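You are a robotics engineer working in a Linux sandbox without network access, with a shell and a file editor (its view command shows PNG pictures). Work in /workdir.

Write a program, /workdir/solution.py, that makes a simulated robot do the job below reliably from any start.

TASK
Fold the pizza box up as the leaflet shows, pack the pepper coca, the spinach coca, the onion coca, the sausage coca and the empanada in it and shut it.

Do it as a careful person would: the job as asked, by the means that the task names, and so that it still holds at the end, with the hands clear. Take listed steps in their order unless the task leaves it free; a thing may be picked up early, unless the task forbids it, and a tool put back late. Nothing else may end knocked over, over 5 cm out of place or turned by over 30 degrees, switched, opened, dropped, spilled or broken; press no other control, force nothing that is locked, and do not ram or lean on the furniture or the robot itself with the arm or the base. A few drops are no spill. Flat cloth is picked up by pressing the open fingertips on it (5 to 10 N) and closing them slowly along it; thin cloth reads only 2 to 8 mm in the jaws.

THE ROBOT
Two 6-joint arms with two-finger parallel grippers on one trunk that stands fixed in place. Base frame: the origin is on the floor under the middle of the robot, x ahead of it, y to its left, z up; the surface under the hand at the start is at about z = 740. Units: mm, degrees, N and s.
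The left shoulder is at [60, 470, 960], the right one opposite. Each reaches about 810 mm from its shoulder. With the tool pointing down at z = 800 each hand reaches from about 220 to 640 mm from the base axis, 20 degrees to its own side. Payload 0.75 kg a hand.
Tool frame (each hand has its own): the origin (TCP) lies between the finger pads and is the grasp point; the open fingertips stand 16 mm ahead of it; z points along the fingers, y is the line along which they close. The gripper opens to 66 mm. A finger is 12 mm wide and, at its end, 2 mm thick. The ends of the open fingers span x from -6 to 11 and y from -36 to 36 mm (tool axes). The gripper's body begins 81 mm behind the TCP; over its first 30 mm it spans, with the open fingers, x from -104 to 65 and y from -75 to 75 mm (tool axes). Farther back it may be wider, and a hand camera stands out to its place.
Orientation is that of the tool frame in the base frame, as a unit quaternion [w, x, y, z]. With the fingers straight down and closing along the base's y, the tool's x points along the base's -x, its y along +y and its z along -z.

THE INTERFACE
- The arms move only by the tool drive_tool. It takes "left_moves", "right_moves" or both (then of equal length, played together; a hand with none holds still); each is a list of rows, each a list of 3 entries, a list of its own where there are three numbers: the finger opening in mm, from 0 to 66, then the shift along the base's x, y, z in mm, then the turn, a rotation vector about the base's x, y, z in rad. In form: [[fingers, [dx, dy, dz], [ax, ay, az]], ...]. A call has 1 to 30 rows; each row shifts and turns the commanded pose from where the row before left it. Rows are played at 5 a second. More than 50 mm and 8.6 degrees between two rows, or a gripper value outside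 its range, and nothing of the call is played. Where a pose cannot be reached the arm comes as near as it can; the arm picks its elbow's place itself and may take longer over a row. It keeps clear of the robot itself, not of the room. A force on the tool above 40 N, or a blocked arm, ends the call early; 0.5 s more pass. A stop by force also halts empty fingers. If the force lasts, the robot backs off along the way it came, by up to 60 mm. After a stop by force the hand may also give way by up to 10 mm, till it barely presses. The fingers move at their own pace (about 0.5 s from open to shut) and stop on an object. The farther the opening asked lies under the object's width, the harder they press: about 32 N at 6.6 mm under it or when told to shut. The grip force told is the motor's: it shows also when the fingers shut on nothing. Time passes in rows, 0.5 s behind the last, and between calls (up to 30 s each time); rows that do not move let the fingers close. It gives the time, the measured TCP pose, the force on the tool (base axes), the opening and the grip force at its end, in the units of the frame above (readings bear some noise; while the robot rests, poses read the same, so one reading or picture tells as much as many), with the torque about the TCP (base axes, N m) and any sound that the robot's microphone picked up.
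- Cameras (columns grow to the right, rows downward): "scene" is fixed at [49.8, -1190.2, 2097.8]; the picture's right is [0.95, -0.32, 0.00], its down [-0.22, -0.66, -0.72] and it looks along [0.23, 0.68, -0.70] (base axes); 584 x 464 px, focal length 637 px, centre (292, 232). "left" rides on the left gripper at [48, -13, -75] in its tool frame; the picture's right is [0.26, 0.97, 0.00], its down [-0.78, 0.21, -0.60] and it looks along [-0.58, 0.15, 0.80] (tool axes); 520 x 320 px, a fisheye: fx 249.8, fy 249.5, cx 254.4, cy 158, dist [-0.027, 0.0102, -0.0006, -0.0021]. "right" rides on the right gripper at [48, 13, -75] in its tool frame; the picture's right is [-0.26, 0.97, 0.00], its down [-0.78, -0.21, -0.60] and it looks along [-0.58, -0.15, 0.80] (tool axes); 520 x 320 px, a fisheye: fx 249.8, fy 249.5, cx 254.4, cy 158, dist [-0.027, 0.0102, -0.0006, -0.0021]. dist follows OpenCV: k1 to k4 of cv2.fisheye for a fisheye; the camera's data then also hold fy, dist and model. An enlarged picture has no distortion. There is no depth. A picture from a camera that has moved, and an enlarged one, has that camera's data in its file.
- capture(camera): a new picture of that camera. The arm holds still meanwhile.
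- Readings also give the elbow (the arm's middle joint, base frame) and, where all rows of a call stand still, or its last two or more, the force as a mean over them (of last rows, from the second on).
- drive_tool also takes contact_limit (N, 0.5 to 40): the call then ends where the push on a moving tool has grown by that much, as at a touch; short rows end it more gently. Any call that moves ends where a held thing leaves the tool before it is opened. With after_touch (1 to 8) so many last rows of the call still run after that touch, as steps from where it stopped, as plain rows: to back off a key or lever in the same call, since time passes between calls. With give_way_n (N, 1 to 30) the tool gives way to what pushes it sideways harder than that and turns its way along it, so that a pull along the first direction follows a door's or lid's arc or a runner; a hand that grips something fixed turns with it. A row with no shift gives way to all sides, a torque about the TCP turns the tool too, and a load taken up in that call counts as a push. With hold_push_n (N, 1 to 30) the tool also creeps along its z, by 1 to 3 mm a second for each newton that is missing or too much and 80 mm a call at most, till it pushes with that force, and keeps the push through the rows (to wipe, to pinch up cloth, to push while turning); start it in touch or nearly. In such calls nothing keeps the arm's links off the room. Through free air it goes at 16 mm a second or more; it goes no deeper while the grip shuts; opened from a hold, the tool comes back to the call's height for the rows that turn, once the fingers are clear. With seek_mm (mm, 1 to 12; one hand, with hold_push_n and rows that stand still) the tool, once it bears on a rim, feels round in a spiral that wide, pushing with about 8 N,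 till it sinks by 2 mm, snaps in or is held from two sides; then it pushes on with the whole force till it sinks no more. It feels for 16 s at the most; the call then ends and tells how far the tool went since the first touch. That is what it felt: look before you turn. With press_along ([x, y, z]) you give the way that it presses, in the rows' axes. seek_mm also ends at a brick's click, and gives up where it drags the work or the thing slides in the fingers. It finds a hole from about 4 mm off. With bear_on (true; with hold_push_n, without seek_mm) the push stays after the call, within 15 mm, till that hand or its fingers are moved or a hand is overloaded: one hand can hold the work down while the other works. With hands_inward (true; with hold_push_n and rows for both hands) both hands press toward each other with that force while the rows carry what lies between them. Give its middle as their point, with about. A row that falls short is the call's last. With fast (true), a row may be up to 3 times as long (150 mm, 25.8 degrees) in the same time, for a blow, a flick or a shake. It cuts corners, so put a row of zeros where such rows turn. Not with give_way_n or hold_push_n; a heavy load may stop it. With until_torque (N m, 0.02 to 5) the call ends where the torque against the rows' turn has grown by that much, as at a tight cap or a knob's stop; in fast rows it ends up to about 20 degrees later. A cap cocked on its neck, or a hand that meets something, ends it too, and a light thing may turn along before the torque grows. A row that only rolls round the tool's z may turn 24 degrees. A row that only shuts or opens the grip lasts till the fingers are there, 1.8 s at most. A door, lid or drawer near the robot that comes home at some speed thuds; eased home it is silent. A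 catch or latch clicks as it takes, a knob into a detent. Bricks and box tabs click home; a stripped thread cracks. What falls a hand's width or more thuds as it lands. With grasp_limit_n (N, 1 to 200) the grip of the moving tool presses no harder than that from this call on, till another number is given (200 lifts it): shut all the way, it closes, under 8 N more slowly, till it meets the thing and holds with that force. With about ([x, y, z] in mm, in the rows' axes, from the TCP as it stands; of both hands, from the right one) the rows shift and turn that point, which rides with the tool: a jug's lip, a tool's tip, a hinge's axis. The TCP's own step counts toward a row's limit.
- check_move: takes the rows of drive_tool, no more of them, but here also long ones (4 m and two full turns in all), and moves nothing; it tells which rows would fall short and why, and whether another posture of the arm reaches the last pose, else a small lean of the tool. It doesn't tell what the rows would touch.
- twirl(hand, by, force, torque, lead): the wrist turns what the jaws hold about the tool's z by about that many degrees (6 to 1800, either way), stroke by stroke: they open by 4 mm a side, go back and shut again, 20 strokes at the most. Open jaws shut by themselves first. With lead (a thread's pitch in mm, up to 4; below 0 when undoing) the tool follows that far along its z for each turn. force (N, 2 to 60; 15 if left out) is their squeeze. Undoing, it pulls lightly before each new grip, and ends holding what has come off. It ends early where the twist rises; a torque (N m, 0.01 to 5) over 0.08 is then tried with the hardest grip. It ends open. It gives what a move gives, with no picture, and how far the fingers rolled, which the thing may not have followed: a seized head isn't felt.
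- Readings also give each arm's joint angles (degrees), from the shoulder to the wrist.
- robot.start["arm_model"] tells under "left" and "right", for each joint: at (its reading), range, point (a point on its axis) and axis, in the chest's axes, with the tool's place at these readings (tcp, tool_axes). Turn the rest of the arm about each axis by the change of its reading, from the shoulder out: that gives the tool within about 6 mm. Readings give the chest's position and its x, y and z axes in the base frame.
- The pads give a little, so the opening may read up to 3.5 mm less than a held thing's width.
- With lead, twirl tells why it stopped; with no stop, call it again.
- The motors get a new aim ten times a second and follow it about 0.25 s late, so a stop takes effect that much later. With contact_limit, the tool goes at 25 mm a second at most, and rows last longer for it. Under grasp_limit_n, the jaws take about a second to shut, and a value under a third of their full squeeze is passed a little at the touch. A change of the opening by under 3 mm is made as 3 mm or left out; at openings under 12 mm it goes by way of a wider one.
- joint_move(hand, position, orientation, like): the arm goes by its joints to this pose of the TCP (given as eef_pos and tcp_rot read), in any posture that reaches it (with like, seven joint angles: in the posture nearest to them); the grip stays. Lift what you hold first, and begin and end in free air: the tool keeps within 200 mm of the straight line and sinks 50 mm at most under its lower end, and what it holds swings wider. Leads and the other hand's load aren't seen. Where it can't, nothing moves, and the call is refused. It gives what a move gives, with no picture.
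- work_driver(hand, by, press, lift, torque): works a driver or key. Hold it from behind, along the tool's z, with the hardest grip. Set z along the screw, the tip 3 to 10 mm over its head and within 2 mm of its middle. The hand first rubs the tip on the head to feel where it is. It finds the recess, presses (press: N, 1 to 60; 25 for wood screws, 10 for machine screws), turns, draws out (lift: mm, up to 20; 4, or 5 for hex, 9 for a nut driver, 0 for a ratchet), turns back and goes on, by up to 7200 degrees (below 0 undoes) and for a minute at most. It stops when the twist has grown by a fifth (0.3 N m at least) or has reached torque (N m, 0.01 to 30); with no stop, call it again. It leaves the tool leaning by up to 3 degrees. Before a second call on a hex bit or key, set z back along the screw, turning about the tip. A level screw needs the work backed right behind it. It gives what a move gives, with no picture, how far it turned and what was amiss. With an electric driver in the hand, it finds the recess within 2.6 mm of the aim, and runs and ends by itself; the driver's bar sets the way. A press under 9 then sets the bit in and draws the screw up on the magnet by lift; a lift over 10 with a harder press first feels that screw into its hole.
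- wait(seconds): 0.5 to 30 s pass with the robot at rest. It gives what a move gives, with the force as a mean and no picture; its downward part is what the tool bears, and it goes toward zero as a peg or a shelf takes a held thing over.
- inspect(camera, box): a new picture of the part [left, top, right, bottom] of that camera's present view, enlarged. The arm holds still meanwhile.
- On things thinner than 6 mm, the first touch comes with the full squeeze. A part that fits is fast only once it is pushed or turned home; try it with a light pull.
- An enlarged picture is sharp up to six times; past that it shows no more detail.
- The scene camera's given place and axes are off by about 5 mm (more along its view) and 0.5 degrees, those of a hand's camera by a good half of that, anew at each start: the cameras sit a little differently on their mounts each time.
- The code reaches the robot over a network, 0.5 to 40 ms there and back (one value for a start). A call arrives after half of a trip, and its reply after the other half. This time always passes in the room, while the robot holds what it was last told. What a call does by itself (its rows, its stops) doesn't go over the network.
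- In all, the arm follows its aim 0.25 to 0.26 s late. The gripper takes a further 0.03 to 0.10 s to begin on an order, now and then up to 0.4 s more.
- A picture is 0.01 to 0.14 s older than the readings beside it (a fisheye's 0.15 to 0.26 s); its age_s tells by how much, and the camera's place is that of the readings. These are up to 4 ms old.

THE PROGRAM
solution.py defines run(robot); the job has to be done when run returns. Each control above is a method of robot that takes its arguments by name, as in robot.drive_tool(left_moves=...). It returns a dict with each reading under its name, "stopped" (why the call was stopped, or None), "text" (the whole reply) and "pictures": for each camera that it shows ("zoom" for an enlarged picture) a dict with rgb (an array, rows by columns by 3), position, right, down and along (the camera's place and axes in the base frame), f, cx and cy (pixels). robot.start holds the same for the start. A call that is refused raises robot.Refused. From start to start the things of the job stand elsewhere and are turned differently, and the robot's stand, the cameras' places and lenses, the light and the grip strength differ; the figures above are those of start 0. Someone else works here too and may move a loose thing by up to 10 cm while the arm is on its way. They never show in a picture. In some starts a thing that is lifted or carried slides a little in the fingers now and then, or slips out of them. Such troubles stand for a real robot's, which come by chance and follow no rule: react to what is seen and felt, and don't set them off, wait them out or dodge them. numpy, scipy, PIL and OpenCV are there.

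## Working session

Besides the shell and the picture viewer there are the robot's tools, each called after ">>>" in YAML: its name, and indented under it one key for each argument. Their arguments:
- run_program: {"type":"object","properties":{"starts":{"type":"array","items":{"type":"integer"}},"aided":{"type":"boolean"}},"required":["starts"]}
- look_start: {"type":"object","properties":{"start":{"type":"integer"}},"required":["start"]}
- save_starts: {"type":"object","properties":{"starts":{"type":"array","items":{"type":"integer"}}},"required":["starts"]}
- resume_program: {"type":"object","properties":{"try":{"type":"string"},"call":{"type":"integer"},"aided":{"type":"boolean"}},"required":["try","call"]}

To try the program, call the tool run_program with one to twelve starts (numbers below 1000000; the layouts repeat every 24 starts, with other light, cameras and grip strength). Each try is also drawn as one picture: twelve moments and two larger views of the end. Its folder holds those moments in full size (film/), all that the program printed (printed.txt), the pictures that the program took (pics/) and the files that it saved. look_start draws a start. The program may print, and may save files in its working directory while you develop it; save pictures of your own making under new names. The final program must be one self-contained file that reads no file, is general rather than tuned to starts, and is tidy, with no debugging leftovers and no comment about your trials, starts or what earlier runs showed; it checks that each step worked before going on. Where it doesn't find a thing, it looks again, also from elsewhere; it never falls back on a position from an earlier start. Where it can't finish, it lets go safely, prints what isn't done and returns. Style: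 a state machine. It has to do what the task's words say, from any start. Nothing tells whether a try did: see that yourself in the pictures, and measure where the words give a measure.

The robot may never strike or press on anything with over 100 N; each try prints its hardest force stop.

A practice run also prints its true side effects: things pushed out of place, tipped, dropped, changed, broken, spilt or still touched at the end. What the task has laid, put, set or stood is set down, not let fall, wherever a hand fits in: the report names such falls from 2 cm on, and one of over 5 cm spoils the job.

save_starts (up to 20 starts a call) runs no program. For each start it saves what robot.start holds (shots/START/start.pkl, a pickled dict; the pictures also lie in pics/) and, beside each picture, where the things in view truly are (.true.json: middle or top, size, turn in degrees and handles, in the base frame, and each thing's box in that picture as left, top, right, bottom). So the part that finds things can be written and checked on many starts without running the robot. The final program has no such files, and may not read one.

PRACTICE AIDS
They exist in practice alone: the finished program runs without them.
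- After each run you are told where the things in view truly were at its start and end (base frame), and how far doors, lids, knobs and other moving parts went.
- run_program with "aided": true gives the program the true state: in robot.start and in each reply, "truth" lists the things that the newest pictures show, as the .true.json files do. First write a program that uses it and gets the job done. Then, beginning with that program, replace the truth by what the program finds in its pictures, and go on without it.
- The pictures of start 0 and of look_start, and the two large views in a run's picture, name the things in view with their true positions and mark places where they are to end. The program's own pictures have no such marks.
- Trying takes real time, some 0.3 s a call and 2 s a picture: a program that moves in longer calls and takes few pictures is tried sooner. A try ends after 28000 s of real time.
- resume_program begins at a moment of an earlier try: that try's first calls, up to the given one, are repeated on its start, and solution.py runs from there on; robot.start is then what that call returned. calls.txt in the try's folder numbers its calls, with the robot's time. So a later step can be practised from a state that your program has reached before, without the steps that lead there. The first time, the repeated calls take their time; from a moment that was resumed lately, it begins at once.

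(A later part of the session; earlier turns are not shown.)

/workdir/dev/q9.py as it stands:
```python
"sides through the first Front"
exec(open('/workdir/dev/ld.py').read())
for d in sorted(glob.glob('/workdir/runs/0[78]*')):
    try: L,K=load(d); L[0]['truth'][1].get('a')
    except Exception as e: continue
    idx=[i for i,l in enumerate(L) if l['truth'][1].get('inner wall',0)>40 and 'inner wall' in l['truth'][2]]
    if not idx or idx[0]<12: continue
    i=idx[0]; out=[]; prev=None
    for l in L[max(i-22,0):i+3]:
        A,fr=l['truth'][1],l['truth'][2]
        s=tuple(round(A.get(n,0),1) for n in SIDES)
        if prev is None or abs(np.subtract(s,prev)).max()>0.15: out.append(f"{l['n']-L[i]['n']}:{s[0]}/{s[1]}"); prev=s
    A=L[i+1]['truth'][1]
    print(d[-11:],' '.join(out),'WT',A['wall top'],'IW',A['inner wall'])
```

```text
truly, parts that move: pizza box right front ear turns from 90 (shut) to 0 (open) degrees: -0 at the start, -69.9 to 163 on the way, 88.1 at the end; pizza box inner wall turns from 90 (shut) to 0 (open) degrees: -0 at the start, -0 to 110.9 on the way, 64 at the end; pizza box wall top turns from 90 (shut) to 0 (open) degrees: -0 at the start, -0.5 to 97.7 on the way, 53 at the end; pizza box front wall turns from 90 (shut) to 0 (open) degrees: -0 at the start, -0.1 to 90.5 on the way, 40.5 at the end; pizza box right side turns from 90 (shut) to 0 (open) degrees: 0 at the start, 0 to 158.2 on the way, 91.5 at the end; pizza box right back ear turns from 90 (shut) to 0 (open) degrees: 0 at the start, -69.8 to 162.8 on the way, 92.1 at the end; pizza box right lid wing turns from 90 (shut) to 0 (open) degrees: 0 at the start, 0 to 170.4 on the way, 102.1 at the end; pizza box left front ear turns from 90 (shut) to 0 (open) degrees: -0 at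 the start, -76 to 164 on the way, 88.1 at the end

start 38: the program ran to its end; ended at 1600 s after 663 calls; force stops 0; side effects: none; picture: runs/086_start38/film.png
truly, at the start (base frame, mm): pizza box middle [464.0, -63.0, 741.0], turned 12.0 degrees; pepper coca middle [549.0, 326.0, 760.0], turned -46.0 degrees; pizza box inside top [464.0, -62.0, 743.0], turned 12.0 degrees; spinach coca middle [605.0, 390.0, 760.0], turned -47.0 degrees; onion coca middle [660.0, 454.0, 760.0], turned -37.0 degrees; sausage coca middle [555.0, -469.0, 760.0], turned -70.0 degrees; empanada middle [635.0, -441.0, 760.0], turned -67.0 degrees; pizza box left side middle [340.0, -90.0, 741.0], turned to 0.0 degrees (shut 90.0, open 0.0); pizza box left front ear middle [365.0, -205.0, 741.0], turned to -0.0 degrees (shut 90.0, open 0.0); pizza box left back ear middle [315.0, 24.0, 741.0], turned to 0.0 degrees (shut 90.0, open 0.0); pizza box front wall middle [489.0, -178.0, 741.0], turned to -0.0 degrees (shut 90.0, open 0.0); pizza box back wall middle [439.0, 51.0, 741.0], turned to -0.0 degrees (shut 90.0, open 0.0); pizza box wall top middle [495.0, -206.0, 741.0], turned to -0.0 degrees (shut 90.0, open 0.0); pizza box left lid wing middle [300.0, 139.0, 741.0], turned to 0.0 degrees (shut 90.0, open 0.0); pizza box inner wall middle [501.0, -234.0, 741.0], turned to -0.0 degrees (shut 90.0, open 0.0)
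truly, at the end (base frame, mm): pizza box inside top [362.0, -6.0, 743.0], turned -9.0 degrees; serving board middle [595.0, -455.0, 745.0], turned -71.0 degrees; pizza box wall top middle [348.0, -96.0, 793.0], turned to 79.6 degrees (shut 90.0, open 0.0); serving board middle [605.0, 390.0, 745.0], turned -41.0 degrees; pizza box front wall middle [348.0, -99.0, 767.0], turned to 89.6 degrees (shut 90.0, open 0.0); pizza box inner wall middle [349.0, -92.0, 769.0], turned to 99.5 degrees (shut 90.0, open 0.0); pizza box back wall middle [375.0, 83.0, 767.0], turned to 88.1 degrees (shut 90.0, open 0.0)
truly, parts that move: pizza box left side turns from 90 (shut) to 0 (open) degrees: 0 at the start, 0 to 160.8 on the way, 91.5 at the end; pizza box left front ear turns from 90 (shut) to 0 (open) degrees: -0 at the start, -78.2 to 164.8 on the way, 89.6 at the end; pizza box left back ear turns from 90 (shut) to 0 (open) degrees: 0 at the start, -78.2 to 163.9 on the way, 95.2 at the end; pizza box front wall turns from 90 (shut) to 0 (open) degrees: -0 at the start, -0.2 to 90.2 on the way, 89.6 at the end; pizza box back wall turns from 90 (shut) to 0 (open) degrees: -0 at the start, -2.4 to 90.7 on the way, 88.1 at the end; pizza box wall top turns from 90 (shut) to 0 (open) degrees: -0 at the start, -0.5 to 97.2 on the way, 79.6 at the end; pizza box left lid wing turns from 90 (shut) to 0 (open) degrees: 0 at the start, 0 to 172 on the way, 102.9 at the end; pizza box inner wall turns from 90 (shut) to 0 (open) degrees: -0 at the start, -0 to 110.2 on the way, 99.5 at the end

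start 32: the program ran to its end; ended at 1682 s after 699 calls; force stops 1, the hardest at 40 N; side effects: none; picture: runs/086_start32/film.png
truly, at the start (base frame, mm): pizza box middle [334.0, -25.0, 741.0], turned 140.0 degrees; pepper coca middle [450.0, 453.0, 760.0], turned 177.0 degrees; pizza box inside top [333.0, -26.0, 743.0], turned 140.0 degrees; spinach coca middle [453.0, 368.0, 760.0], turned 176.0 degrees; onion coca middle [456.0, 283.0, 760.0], turned -174.0 degrees; sausage coca middle [292.0, -506.0, 760.0], turned -113.0 degrees; empanada middle [371.0, -539.0, 760.0], turned -110.0 degrees; pizza box inner wall middle [446.0, 109.0, 741.0], turned to -0.0 degrees (shut 90.0, open 0.0); pizza box right front ear middle [312.0, 147.0, 741.0], turned to -0.0 degrees (shut 90.0, open 0.0); pizza box wall top middle [428.0, 88.0, 741.0], turned to -0.0 degrees (shut 90.0, open 0.0); pizza box front wall middle [409.0, 65.0, 741.0], turned to -0.0 degrees (shut 90.0, open 0.0); pizza box right side middle [237.0, 57.0, 741.0], turned to 0.0 degrees (shut 90.0, open 0.0); pizza box left front ear middle [507.0, -16.0, 741.0], turned to -0.0 degrees (shut 90.0, open 0.0); serving board middle [453.0, 368.0, 745.0], turned -178.0 degrees; pizza box left back ear middle [357.0, -196.0, 741.0], turned to 0.0 degrees (shut 90.0, open 0.0); pizza box back wall middle [259.0, -114.0, 741.0], turned to -0.0 degrees (shut 90.0, open 0.0)
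truly, at the end (base frame, mm): pizza box middle [367.0, 43.0, 741.0], turned -180.0 degrees; pizza box inside top [367.0, 41.0, 743.0], turned -180.0 degrees; serving board middle [330.0, -522.0, 745.0], turned -113.0 degrees; serving board middle [453.0, 368.0, 745.0], turned -178.0 degrees; pizza box wall top middle [367.0, 131.0, 793.0], turned to 81.0 degrees (shut 90.0, open 0.0); pizza box front wall middle [367.0, 135.0, 767.0], turned to 89.5 degrees (shut 90.0, open 0.0); pizza box inner wall middle [367.0, 127.0, 768.0], turned to 98.1 degrees (shut 90.0, open 0.0); pizza box lid flap middle [367.0, 123.0, 765.0], turned to 85.9 degrees (shut 90.0, open 0.0)
truly, parts that move: pizza box inner wall turns from 90 (shut) to 0 (open) degrees: -0 at the start, -0 to 109.3 on the way, 98.1 at the end; pizza box right front ear turns from 90 (shut) to 0 (open) degrees: -0 at the start, -72.5 to 163.6 on the way, 89.6 at the end; pizza box wall top turns from 90 (shut) to 0 (open) degrees: -0 at the start, -0.5 to 98.2 on the way, 81 at the end; pizza box front wall turns from 90 (shut) to 0 (open) degrees: -0 at the start, -3.3 to 90.6 on the way, 89.5 at the end; pizza box right side turns from 90 (shut) to 0 (open) degrees: 0 at the start, 0 to 160.4 on the way, 91.5 at the end; pizza box left front ear turns from 90 (shut) to 0 (open) degrees: -0 at the start, -68 to 162.5 on the way, 89.6 at the end; pizza box left back ear turns from 90 (shut) to 0 (open) degrees: 0 at the start, -68.3 to 162 on the way, 95.1 at the end; pizza box back wall turns from 90 (shut) to 0 (open) degrees: -0 at the start, -1.9 to 90.7 on the way, 88.1 at the end

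start 36: the program ran to its end; ended at 1266 s after 516 calls; force stops 0; side effects: none; picture: runs/086_start36/film.png
truly, at the start (base frame, mm): pizza box middle [473.0, 5.0, 742.0], turned -166.0 degrees; pepper coca middle [532.0, 271.0, 760.0], turned 85.0 degrees; pizza box inside top [473.0, 3.0, 743.0], turned -166.0 degrees; spinach coca middle [447.0, 270.0, 760.0], turned 84.0 degrees; onion coca middle [362.0, 270.0, 760.0], turned 94.0 degrees; sausage coca middle [672.0, -395.0, 760.0], turned 176.0 degrees; empanada middle [666.0, -480.0, 760.0], turned 179.0 degrees; pizza box right lid wing middle [418.0, -250.0, 741.0], turned to 0.0 degrees (shut 90.0, open 0.0); pizza box right back ear middle [379.0, -140.0, 741.0], turned to 0.0 degrees (shut 90.0, open 0.0); pizza box lid middle [530.0, -217.0, 741.0], turned to 0.0 degrees (shut 90.0, open 0.0); pizza box back wall middle [502.0, -109.0, 741.0], turned to 0.0 degrees (shut 90.0, open 0.0); pizza box right front ear middle [321.0, 87.0, 742.0], turned to -0.0 degrees (shut 90.0, open 0.0); pizza box lid flap middle [557.0, -321.0, 741.0], turned to 0.0 degrees (shut 90.0, open 0.0); pizza box wall top middle [436.0, 146.0, 742.0], turned to 0.0 degrees (shut 90.0, open 0.0); pizza box inner wall middle [429.0, 174.0, 741.0], turned to 0.0 degrees (shut 90.0, open 0.0); pizza box front wall middle [444.0, 118.0, 742.0], turned to -0.0 degrees (shut 90.0, open 0.0)
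truly, at the end (base frame, mm): pizza box middle [371.0, -78.0, 741.0], turned -168.0 degrees; pepper coca middle [532.0, 277.0, 760.0], turned 86.0 degrees; pizza box inside top [372.0, -80.0, 743.0], turned -168.0 degrees; spinach coca middle [446.0, 278.0, 760.0], turned 86.0 degrees; onion coca middle [362.0, 274.0, 760.0], turned 95.0 degrees; sausage coca middle [672.0, -395.0, 760.0], turned 176.0 degrees; empanada middle [666.0, -480.0, 760.0], turned 179.0 degrees; pizza box right lid wing middle [307.0, -331.0, 742.0], turned to 0.4 degrees (shut 90.0, open 0.0); pizza box lid flap middle [443.0, -407.0, 742.0], turned to 0.3 degrees (shut 90.0, open 0.0); pizza box lid middle [420.0, -302.0, 742.0], turned to -0.1 degrees (shut 90.0, open 0.0); serving board middle [447.0, 276.0, 745.0], turned 91.0 degrees; pizza box right back ear middle [319.0, -177.0, 766.0], turned to 97.0 degrees (shut 90.0, open 0.0); pizza box back wall middle [396.0, -193.0, 742.0], turned to 0.1 degrees (shut 90.0, open 0.0); pizza box left lid wing middle [535.0, -281.0, 742.0], turned to 0.2 degrees (shut 90.0, open 0.0); pizza box left back ear middle [461.0, -146.0, 767.0], turned to 95.6 degrees (shut 90.0, open 0.0); pizza box right side middle [273.0, -100.0, 767.0], turned to 91.9 degrees (shut 90.0, open 0.0)
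truly, parts that move: pizza box right lid wing turns from 90 (shut) to 0 (open) degrees: 0 at the start, 0 to 0.4 on the way, 0.4 at the end; pizza box right back ear turns from 90 (shut) to 0 (open) degrees: 0 at the start, -61.2 to 162.3 on the way, 97 at the end; pizza box lid turns from 90 (shut) to 0 (open) degrees: 0 at the start, -0.1 to 0.9 on the way, -0.1 at the end; pizza box back wall turns from 90 (shut) to 0 (open) degrees: 0 at the start, -1.1 to 1.4 on the way, 0.1 at the end; pizza box right front ear turns from 90 (shut) to 0 (open) degrees: -0 at the start, -60.8 to 162.3 on the way, 89.7 at the end; pizza box lid flap turns from 90 (shut) to 0 (open) degrees: 0 at the start, 0 to 0.5 on the way, 0.3 at the end; pizza box wall top turns from 90 (shut) to 0 (open) degrees: 0 at the start, -0.5 to 60.2 on the way, 33.9 at the end; pizza box inner wall turns from 90 (shut) to 0 (open) degrees: 0 at the start, 0 to 123 on the way, 73.6 at the end
Not done: the front, the tabs, the wings, the flap, raising the lid, packing, shutting the lid (rolling the front did not work in 6 tries).

start 27: the program ran to its end; ended at 2028 s after 830 calls; force stops 5, the hardest at 42 N; side effects: none; picture: runs/086_start27/film.png
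truly, at the start (base frame, mm): pizza box middle [367.0, -36.0, 741.0], turned 176.0 degrees; pepper coca middle [501.0, 427.0, 760.0], turned 127.0 degrees; pizza box inside top [367.0, -38.0, 743.0], turned 176.0 degrees; spinach coca middle [438.0, 370.0, 760.0], turned 126.0 degrees; onion coca middle [375.0, 312.0, 760.0], turned 136.0 degrees; sausage coca middle [334.0, -503.0, 760.0], turned -132.0 degrees; empanada middle [397.0, -560.0, 760.0], turned -129.0 degrees; pizza box back wall middle [358.0, -153.0, 741.0], turned to -0.0 degrees (shut 90.0, open 0.0); pizza box right back ear middle [232.0, -143.0, 741.0], turned to 0.0 degrees (shut 90.0, open 0.0); pizza box lid middle [350.0, -265.0, 741.0], turned to 0.0 degrees (shut 90.0, open 0.0); pizza box right side middle [240.0, -27.0, 741.0], turned to 0.0 degrees (shut 90.0, open 0.0); pizza box right lid wing middle [233.0, -259.0, 741.0], turned to 0.0 degrees (shut 90.0, open 0.0); pizza box left back ear middle [485.0, -163.0, 741.0], turned to 0.0 degrees (shut 90.0, open 0.0); pizza box right front ear middle [250.0, 90.0, 741.0], turned to -0.0 degrees (shut 90.0, open 0.0); pizza box left side middle [494.0, -46.0, 741.0], turned to 0.0 degrees (shut 90.0, open 0.0); pizza box left lid wing middle [466.0, -277.0, 741.0], turned to 0.0 degrees (shut 90.0, open 0.0)
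truly, at the end (base frame, mm): pizza box middle [399.0, 84.0, 741.0], turned 180.0 degrees; pizza box inside top [399.0, 82.0, 743.0], turned 180.0 degrees; serving board middle [365.0, -530.0, 745.0], turned -132.0 degrees; serving board middle [438.0, 370.0, 745.0], turned 132.0 degrees; pizza box wall top middle [399.0, 172.0, 793.0], turned to 81.2 degrees (shut 90.0, open 0.0); pizza box front wall middle [399.0, 175.0, 767.0], turned to 89.5 degrees (shut 90.0, open 0.0); pizza box inner wall middle [399.0, 168.0, 768.0], turned to 97.9 degrees (shut 90.0, open 0.0); pizza box lid flap middle [399.0, 164.0, 765.0], turned to 85.4 degrees (shut 90.0, open 0.0); pizza box right side middle [298.0, 84.0, 767.0], turned to 91.4 degrees (shut 90.0, open 0.0); pizza box right lid wing middle [304.0, 80.0, 769.0], turned to 94.9 degrees (shut 90.0, open 0.0); pizza box lid middle [399.0, 77.0, 789.0], turned to 94.4 degrees (shut 90.0, open 0.0)
truly, parts that move: pizza box back wall turns from 90 (shut) to 0 (open) degrees: -0 at the start, -2.4 to 90.7 on the way, 87.8 at the end; pizza box right back ear turns from 90 (shut) to 0 (open) degrees: 0 at the start, -77.5 to 161.9 on the way, 91.6 at the end; pizza box lid turns from 90 (shut) to 0 (open) degrees: 0 at the start, -1.3 to 94.4 on the way, 94.4 at the end; pizza box right side turns from 90 (shut) to 0 (open) degrees: 0 at the start, 0 to 160.5 on the way, 91.4 at the end; pizza box right lid wing turns from 90 (shut) to 0 (open) degrees: 0 at the start, 0 to 158.5 on the way, 94.9 at the end; pizza box left back ear turns from 90 (shut) to 0 (open) degrees: 0 at the start, -77.3 to 164.2 on the way, 91.2 at the end; pizza box right front ear turns from 90 (shut) to 0 (open) degrees: -0 at the start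, -77.6 to 162.4 on the way, 89.6 at the end; pizza box left side turns from 90 (shut) to 0 (open) degrees: 0 at the start, 0 to 161.8 on the way, 91.4 at the end

start 44: the program ran to its end; ended at 1342 s after 554 calls; force stops 5, the hardest at 40 N; side effects: none; picture: runs/086_start44/film.png
truly, at the start (base frame, mm): pizza box middle [333.0, 103.0, 742.0], turned -165.0 degrees; pepper coca middle [308.0, 457.0, 760.0], turned -21.0 degrees; pizza box inside top [333.0, 102.0, 743.0], turned -165.0 degrees; spinach coca middle [332.0, 538.0, 760.0], turned -23.0 degrees; onion coca middle [356.0, 620.0, 760.0], turned -13.0 degrees; sausage coca middle [358.0, -393.0, 760.0], turned 54.0 degrees; empanada middle [289.0, -343.0, 760.0], turned 57.0 degrees; pizza box right back ear middle [240.0, -42.0, 742.0], turned to 0.0 degrees (shut 90.0, open 0.0); pizza box back wall middle [363.0, -10.0, 742.0], turned to -0.0 degrees (shut 90.0, open 0.0); pizza box right side middle [210.0, 70.0, 742.0], turned to -0.0 degrees (shut 90.0, open 0.0); pizza box right lid wing middle [280.0, -152.0, 741.0], turned to 0.0 degrees (shut 90.0, open 0.0); pizza box lid middle [392.0, -118.0, 741.0], turned to 0.0 degrees (shut 90.0, open 0.0); pizza box left back ear middle [486.0, 23.0, 742.0], turned to -0.0 degrees (shut 90.0, open 0.0); pizza box right front ear middle [180.0, 184.0, 741.0], turned to 0.0 degrees (shut 90.0, open 0.0); pizza box front wall middle [303.0, 216.0, 741.0], turned to 0.0 degrees (shut 90.0, open 0.0); pizza box left side middle [456.0, 136.0, 742.0], turned to -0.0 degrees (shut 90.0, open 0.0)
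truly, at the end (base frame, mm): pizza box middle [317.0, 140.0, 742.0], turned 170.0 degrees; pepper coca middle [314.0, 491.0, 760.0], turned -19.0 degrees; pizza box inside top [317.0, 138.0, 743.0], turned 170.0 degrees; spinach coca middle [335.0, 573.0, 760.0], turned -20.0 degrees; onion coca middle [356.0, 655.0, 760.0], turned -10.0 degrees; sausage coca middle [358.0, -393.0, 760.0], turned 54.0 degrees; empanada middle [289.0, -343.0, 760.0], turned 57.0 degrees; serving board middle [323.0, -368.0, 745.0], turned 54.0 degrees; serving board middle [335.0, 574.0, 745.0], turned -14.0 degrees; pizza box wall top middle [332.0, 227.0, 793.0], turned to 80.8 degrees (shut 90.0, open 0.0); pizza box right front ear middle [261.0, 240.0, 767.0], turned to 89.6 degrees (shut 90.0, open 0.0); pizza box front wall middle [333.0, 230.0, 767.0], turned to 89.5 degrees (shut 90.0, open 0.0); pizza box inner wall middle [332.0, 223.0, 769.0], turned to 98.2 degrees (shut 90.0, open 0.0); pizza box lid flap middle [258.0, -192.0, 742.0], turned to 0.7 degrees (shut 90.0, open 0.0); pizza box right side middle [217.0, 158.0, 767.0], turned to 90.0 degrees (shut 90.0, open 0.0); pizza box left side middle [416.0, 122.0, 767.0], turned to 91.2 degrees (shut 90.0, open 0.0)
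truly, parts that move: pizza box right back ear turns from 90 (shut) to 0 (open) degrees: 0 at the start, -60.4 to 162.7 on the way, 96.2 at the end; pizza box back wall turns from 90 (shut) to 0 (open) degrees: -0 at the start, -3.1 to 1.7 on the way, -0.3 at the end; pizza box right side turns from 90 (shut) to 0 (open) degrees: -0 at the start, -0 to 156.5 on the way, 90 at the end; pizza box right lid wing turns from 90 (shut) to 0 (open) degrees: 0 at the start, 0 to 45.2 on the way, 18 at the end; pizza box lid turns from 90 (shut) to 0 (open) degrees: 0 at the start, -0.5 to 3 on the way, 0.2 at the end; pizza box left back ear turns from 90 (shut) to 0 (open) degrees: -0 at the start, -73.6 to 163.9 on the way, 96.7 at the end; pizza box right front ear turns from 90 (shut) to 0 (open) degrees: 0 at the start, -60 to 163.1 on the way, 89.6 at the end; pizza box front wall turns from 90 (shut) to 0 (open) degrees: 0 at the start, -0.4 to 90 on the way, 89.5 at the end
Not done: the wings, the flap, raising the lid, packing, shutting the lid (lifting the left lid wing did not work in 10 tries).
```

```bash
cd /workdir; for s in 37 47 36 43; do echo "# $s"; sed -n '/fold_ears>fold_front/,$p' runs/086_start$s/say.txt | sed 's/call:[0-9]*<\?//;s/fold_front>fold_front/ff/;s/ [RL]FE=[^ ]*//g' | cut -c1-110 | head -22; done; sed -i 's/0\[78\]\*/086*/' dev/q9.py; python3 dev/q9.py
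```

```text
# 37
311 fold_ears>fold_front 359 61 156 err[-3  5  0]
354 NOFIT 354 look:1288<inspect<perform
358 ff 354 59 155 FW=53 WT=38~2(54) IW=78~2(65) err[-3  3  1]
368 ff 355 57 155 WT=38~2(54) IW=78~2(65)
378 ff 354 57 154 WT=38~2(54) IW=78~2(65) LS=92
412 ff 352 59 154 WT=38~2(54) IW=76~2(65) LS=90(92) err[-1  4  1]
423 ff 352 61 153 WT=39~2(54) IW=78~2(65) LS=92 err[-2  5  0]
455 ff 351 60 153 WT=38~2(54) IW=78~2(65) LS=90 err[-2  5  1]
466 ff 352 59 152 WT=38~2(54) IW=79~2(65) err[-2  4  0]
499 ff 351 60 151 WT=38~2(54) IW=77~2(65) err[-2  5  0]
531 ff 349 59 151 WT=37~2(54) IW=78~2(65) err[-2  4  1]
561 NOFIT 561 look:1288<inspect<perform
565 ff 348 59 149 WT=38~2(54) IW=77~2(65) err[-2  4  0]
565 STUCK rolling the front did not work in 6 tries
566 give_up>None 348 59 149 WT=38~2(54) IW=77~2(65) err[-2  4  0]
566 end 22:59 real 1751s cpu 37s sim 1307s
# 47
308 fold_ears>fold_front 363 60 157  err[-4  0  0]
352 ff 362 60 157 FW=52 WT=38~2(54) IW=78~2(65) err[-4 -2  1]
363 ff 366 58 156 WT=38~2(54) IW=79~2(65) LS=92 err[-4 -2  0]
395 ff 365 58 156 WT=38~2(54) IW=77~2(65) err[-3  0  1]
428 ff 362 56 156 WT=38~2(54) IW=78~2(65)
457 NOFIT 457 look:1288<inspect<perform
461 ff 358 53 156 WT=38~2(54) IW=78~2(65)
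495 ff 355 51 156 WT=38~2(54) IW=76~2(65)
527 ff 352 48 156 WT=38~2(54) IW=78~2(65) RBE=99(96)
538 ff 352 44 155 WT=38~2(54) IW=78~2(65) RBE=99(96) LS=93
538 STUCK rolling the front did not work in 6 tries
539 give_up>None 352 44 155 WT=38~2(54) IW=78~2(65)
539 end 23:01 real 1863s cpu 36s sim 1330s
# 36
270 fold_ears>fold_front 367 -96 204 err[-4 -4  0]
281 ff 366 -97 203 RS=92 err[-3 -4 -1]
292 ff 362 -80 187 
332 ff 366 -82 187 FW=49(51) WT=37~2(34) IW=69~2(72) RS=91 LS=90
344 ff 367 -83 187 LBE=99(96) err[-2 -4  0]
353 ff 367 -83 187 LS=92 LBE=99(96) err[-3 -4  0]
387 ff 369 -83 187 IW=69~2(72) RS=92
397 STOP roll:1995  row 21 (left): the held thing lef
421 ff 369 -83 188
454 ff 369 -82 189
484 ff 368 -81 191
515 ff 369 -80 192
515 STUCK rolling the front did not work in 6 tries
516 give_up>None 369 -80 192 
516 end 22:58 real 1699s cpu 32s sim 1266s
# 43
296 fold_ears>fold_front 365 41 158  err[-5  3  1]
340 ff 366 33 159 FW=53 WT=37~2(54) IW=78~2(65) err[-5  0  1]
373 ff 364 33 159 WT=37~2(54) IW=77~2(65) err[-4  2  1]
404 ff 362 30 159 FW=90 WT=84~2(70) IW=96~2(109) err[-4  1  2]
404 fold_front>lock_front 362 30 159 WT=84~2(70) IW=96~2(109) err[-4  1  2]
411 lock_front>lock_front 360 30 158 WT=84~2(70) IW=96~2(108) err[-7  2  1]
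418 lock_front>lock_front 360 30 158 WT=84~2(70) IW=96~2(108) err[-7  2  1]
425 lock_front>lock_front 361 30 158 WT=84~2(70) IW=96~2(108) err[-6  2  1]
425 lock_front>fold_wings 361 30 158 WT=84~2(70) IW=96~2(108) err[-6  2  1]
437 fold_wings>fold_wings 418 57 179 WT=84~2(70) IW=96~2(107) err[-6  2  0]
449 STOP   row 2 (right):  at 40 N (the read
464 recover>fold_wings 422 63 181 WT=83~2(70) IW=96~3(106) err[-5  3  1]
484 fold_wings>fold_wings 421 62 182 WT=84(53) IW=100(66) RW=10(13) err[-5  2  1]
500 fold_wings>fold_wings 414 60 179 LW=2(0) err[-6  0  0]
519 fold_wings>fold_wings 421 67 171 LW=11 err[-5  1  1]
530 fold_wings>fold_wings 418 118 179 FW=90(50) WT=84(53) IW=101(65) err[-5  1  1]
549 fold_wings>fold_wings 416 119 179 RW=103 err[-6  1  0]
572 fold_wings>fold_wings 417 117 179 LW=99 err[-5  1  0]
572 fold_wings>fold_flap 417 117 179  err[-5  1  0]
594 fold_flap>fold_flap 418 131 178 WT=84(53) LF=9 err[-5  2  0]
612 fold_flap>fold_flap 414 133 180 WT=84(53) LF=60 err[-6  1  1]
612 fold_flap>raise_lid 414 133 180 WT=84(53) err[-6  1  1]
086_start26 -22:92.0/91.9 -15:92.0/91.6 -12:92.0/91.4 -9:92.0/80.9 -7:92.0/89.9 -6:92.0/89.3 0:91.4/90.1 1:91.4/89.8 WT 94.9 IW 65.4
086_start27 -22:91.7/92.0 -14:91.7/91.4 -8:91.7/81.9 -6:91.7/90.1 -5:91.7/89.4 0:91.5/90.3 1:91.5/90.1 2:91.5/91.2 WT 96.9 IW 61.2
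086_start31 -22:91.9/89.7 -21:91.9/92.0 -8:91.9/81.1 -6:91.9/90.5 -5:91.9/89.6 0:90.9/90.4 1:90.9/90.2 2:90.9/91.5 WT 97.0 IW 60.8
086_start32 -22:91.9/92.0 -14:91.9/91.8 -13:91.9/91.5 -8:91.9/81.9 -6:91.9/91.0 -5:91.9/90.1 0:91.4/90.8 1:91.4/90.4 2:91.3/89.8 WT 96.3 IW 63.4
086_start36 -22:91.9/92.0 -8:83.0/92.0 -6:89.3/92.0 0:89.5/86.6 1:89.6/86.9 2:91.8/87.2 WT 52.6 IW 109.5
086_start37 -22:91.9/91.9 -14:91.9/91.7 -9:91.9/80.4 -8:91.9/80.2 -7:91.9/90.7 -6:91.9/89.8 0:91.2/90.3 2:91.2/91.5 WT 97.5 IW 59.7
086_start38 -22:91.9/91.9 -8:91.9/83.9 -6:91.9/88.1 -5:91.9/87.9 0:90.9/90.1 WT 96.9 IW 61.2
086_start41 -22:92.0/92.0 -8:92.0/82.6 -7:92.0/82.4 -6:92.0/90.1 -5:92.0/89.7 0:91.5/90.3 1:91.5/90.1 2:91.5/91.3 WT 97.0 IW 61.0
086_start43 -22:91.9/91.4 -13:91.9/90.8 -12:91.9/90.6 -8:91.9/80.4 -6:91.9/90.5 -5:91.9/90.3 0:91.0/90.4 2:91.0/91.5 WT 96.9 IW 61.0
086_start44 -22:91.9/91.8 -14:89.7/91.8 -13:89.5/91.8 -8:81.0/91.8 -6:87.9/91.8 -5:87.7/91.8 0:90.0/91.3 WT 96.6 IW 62.9
086_start46 -22:91.9/92.0 -15:91.6/92.0 -14:91.8/92.0 -9:83.5/92.0 -8:83.8/92.0 -7:90.0/92.0 -6:89.1/92.0 -2:88.9/92.0 0:89.4/91.5 1:89.0/91.5 WT 86.1 IW 78.1
086_start47 -22:92.0/92.0 -14:92.0/91.6 -8:92.0/81.7 -6:92.0/91.1 -5:92.0/90.3 0:91.4/90.4 2:91.4/91.5 WT 97.0 IW 60.7
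```

```bash
cd /workdir; wc -l src/*.py; cat src/h_front.py
```

```text
   145 src/a_math.py
   156 src/b_card.py
   248 src/c_arm.py
   349 src/d_vision.py
   141 src/e_room.py
   120 src/e_z_food.py
   188 src/f_rig.py
   527 src/g_skills.py
   170 src/h_front.py
   181 src/i_lid.py
   164 src/i_pack.py
   321 src/z_job.py
  2710 total


# ---------------------------------------------------------------- the front

def ray(degrees):
    """The way in which a panel of the front points when it is bent so far in all."""
    return Z * sin(degrees) - Y * cos(degrees)


class Front(Skill):
    """Raise the front wall, roll the inner wall over it and squeeze the two together.

    The other hand first lifts the box, so that a finger gets under the card. Then it holds a side upright,
    which makes that side's ear a stop for the wall.
    """
    WIDTH, LIFT = 60.0, 45.0
    HINGE = np.array([0, -91.5, THICKNESS / 2])
    # the states that the front can be left in: each crease's angle and its doubt
    LOCKED = dict(zip(FRONT_CHAIN + FRONT_EARS, ((90, 1), (84, 2.4), (96, 2.4), (90, 1), (90, 1))))
    SPRUNG = dict(zip(FRONT_CHAIN + FRONT_EARS, ((51, 5), (36, 2.4), (63, 8), (86, 2.4), (86, 2.4))))
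    RAISED = dict(zip(FRONT_CHAIN + FRONT_EARS, ((36, 9), (3, 2), (3, 10), (86, 2.4), (86, 2.4))))
    RAISING = ((12, 90), (25, 86), (40, 84), (55, 84), (70, 84), (85, 84))
    LEAVING = ((70, 84), (55, 84), (42, 84), (45, 125))
    # the wall's angle, the bend above it, and the push on the inner wall
    ROLLING = ((30, 0, 0), (45, 0, 0), (60, 0, 0), (75, 3, 0), (88, 8, 2), (90, 25, 3), (90, 42, 3), (90, 55, 4))
    # the bend above the wall, the tool's lean, the push, the squeeze, and how far along the inner wall
    CLOSING = ((70, 33, 3, 0, 40), (85, 25, 4, 0, 40), (100, 15, 4, 0, 40), (112, 8, 4, 0, 40), (124, 3, 4, 1, 40),
               (136, 0, 3, 2, 42), (148, 0, 3, 2, 44), (158, 0, 1, 3, 45))

    def __init__(self, rig, angles=None):
        super().__init__(rig, angles)
        self.wall = self.angles.get("front wall", 0)
        self.bend = self.angles.get("wall top", 0) + self.angles.get("inner wall", 0)
        self.helpers, self.raises = [Grip(rig, (50, 25), angles=angles)], ["front wall"]

    def ways(self):
        for u, flip in product((0, -25, 25), (1, -1)):
            yield abs(u) / 60, u, flip

    def setup(self, u, flip):
        self.hinge, self.flip = self.HINGE + X * u, flip

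    def finger_at(self, offset, tipped, width, finger):
        """The pose with the fingertip nearer the lid (1) or the other one (-1) at an offset from the wall's crease."""
        return tip_at(self.hinge + offset, attitude(lean(Y, tipped), Y * self.flip), finger * self.flip * width / 2)

    def under(self, offset):
        return self.finger_at(offset, 35, self.WIDTH, -1)

    @staticmethod
    def on_inner_wall(wall, bend, along):
        return WALL * ray(wall) + 6.5 * ray(wall + min(0.6 * bend, 90)) + along * ray(wall + bend) + 2 * ray(wall + bend - 90)

    def rolling(self, wall, bend, push):
        width = np.interp(wall + bend, (30, 75), (30, self.WIDTH))
        return self.finger_at(self.on_inner_wall(wall, bend, 40), 36, width, 1), width, -push * ray(wall + bend - 90)

    def straddling(self, wall):
        return self.finger_at(44 * ray(wall) + 6 * ray(wall - 90), 36, OPEN, -1), OPEN, NO_FORCE

    def closing(self, bend, tipped, push, squeeze, along):
        offset = self.on_inner_wall(90, bend, along)
        width = (offset[1] + THICKNESS / 2) / cos(tipped)
        return self.finger_at(offset, tipped, width, 1), width - squeeze, 2 * Y * (push > 1) - push * Z

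    def outline(self):
        raising = [self.under(-120 * Y + 2.5 * Z), self.under(84 * ray(85)), self.under(125 * ray(45))]
        rolling = [self.rolling(*self.ROLLING[k])[0] for k in (0, 4, 7)] + [self.closing(*row)[0] for row in self.CLOSING[1::3]]
        if self.bend >= 25:
            return [self.straddling(self.wall)[0]] + rolling[2:]
        return raising + rolling if self.wall < 22 else rolling

    def run(self):
        (holder,) = self.helpers
        if self.wall < 22 and self.bend < 25:
            self.raise_wall(holder)
        else:
            holder.take()
            holder.stand_at(holder.UPRIGHT)
        self.rig.clicks = 0
        self.roll()
        holder.rock()
        self.squeeze()
        self.arm.glide(RELAX, Step(width=50), STILL, STILL, Step(shifted(self.arm.aim, 80 * Z)))
        holder.let_go()

    def raise_wall(self, holder):
        arm = self.arm
        holder.take()
        self.sight(self.under(-125 * Y + 70 * Z))
        self.hover(self.under(-120 * Y + 12.5 * Z))
        arm.move(self.step(self.under(-118 * Y + 2.5 * Z)), pace=6)
        self.tracker.assume_angles({**self.RAISED, "front wall": (20, 20)})
        self.tracker.loosen(3, 1.5, SIDES, 2)
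        holder.arm.move(self.step(shifted(holder.at(), self.LIFT * Z)), STILL, pace=12)
        arm.move(self.step(self.under(-93 * Y + 2.5 * Z)), STILL, pace=8)
        holder.stand_at(holder.UPRIGHT)
        arm.move(*(self.step(self.under(reach * ray(angle))) for angle, reach in self.RAISING + self.LEAVING), pace=12)
        self.tracker.assume_angles(self.RAISED)
        self.sight(shifted(self.rolling(30, 0, 0)[0], 60 * Z - 35 * Y), 40)
        self.wall = self.rig.angles["front wall"]
        if self.wall < 22:
            raise Stopped("the front wall has not come up")

    def roll(self):
        """Bring the wall upright and bend the inner wall down behind it, from however far it was bent before."""
        if self.bend < 25:
            first = max(self.wall - 9, 21)
            rows = [self.rolling(wall, max(bend, self.bend), push) for wall, bend, push in ((first, 0, 0),) + self.ROLLING
                    if wall >= first]
            off, beyond = 9 * ray(first + self.bend - 90), 28 * ray(first + self.bend)
        else:
            rows = [self.straddling(wall) for wall in np.linspace(self.wall, 90, 6)]
            rows += [self.rolling(*row) for row in self.ROLLING if row[1] > self.bend]
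            off, beyond = np.zeros(3), -35 * lean(Y, 36)
        rows += [self.closing(*row) for row in self.CLOSING if row[0] > self.bend - 15]
        entry, width, _ = rows[0]
        self.fly(shifted(entry, off + beyond + 40 * Z), width)
        self.hover(shifted(entry, off + beyond))
        self.tracker.expect_either(self.LOCKED, self.SPRUNG, self.RAISED)
        self.arm.move(self.step(shifted(entry, off)), *(self.step(*row) for row in rows), STILL, pace=12, late=True,
                      grasp_limit_n=200)

    def on_front_wall(self, height, tipped=0.0):
        return self.finger_at(height * Z - THICKNESS / 2 * Y, tipped, self.arm.width, -1)

    def squeeze(self):
        """Scrape the tabs along the base into their slots, with the outer finger set on the wall anew each time."""
        arm = self.arm
        for push, lift in ((0, 0), (0, 0), (-4, 0), (-4, 3), (-8, 3), (-8, 6), (-12, 6)):
            arm.move(self.step(self.on_front_wall(8.5), 0, push * Y + lift * Z), STILL, STILL, pace=5)
            if arm.width < 11:
                break
        for _ in range(3):
            arm.move(self.step(force=-3 * Z), STILL, STILL, self.step(force=-9 * Z), STILL, STILL, grasp_limit_n=5)
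            if self.rig.clicks:
                break
            self.pull_down()

    def pull_down(self):
        """Take the two walls higher up and rock them while drawing them down."""
        arm = self.arm
        arm.move(Step(None, arm.width + 6, NO_FORCE), STILL, self.step(self.on_front_wall(22)), pace=5)
        arm.move(Step(width=0), STILL, STILL, grasp_limit_n=200)
        arm.move(self.step(self.on_front_wall(20), None, -14 * Z), STILL, pace=5)
        down = arm.push_for(30, 24)
        arm.move(*(self.step(self.on_front_wall(20, tipped), None, down) for tipped in (5, 0, -6, 0)), STILL, spin=3)


class PressTop(Skill):
    """Press the rolled front down, which drives its tabs home."""
    WIDTH = 0.0

    def ways(self):
        for heading, tipped in product(range(0, 360, 30), (8, 20)):
            yield tipped / 40, heading, tipped

    def setup(self, heading, tipped):
        self.pressing = tip_at(np.array([0, -87.5, 55]), leaning(turn(Z, heading)[:, 0], tipped), x=7.0)

    def outline(self):
        return [self.pressing]

    def run(self):
        self.sight(shifted(self.pressing, 70 * Z), 40)
        self.hover(shifted(self.pressing, 8 * Z), 0)
        self.arm.move(self.step(self.pressing), Step(force=-12 * Z), STILL, Step(force=-22 * Z), STILL, pace=4)
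        self.tracker.loosen(2, 1)
        self.tracker.expect_either(Front.LOCKED, Front.SPRUNG)
        self.lift_off()
```

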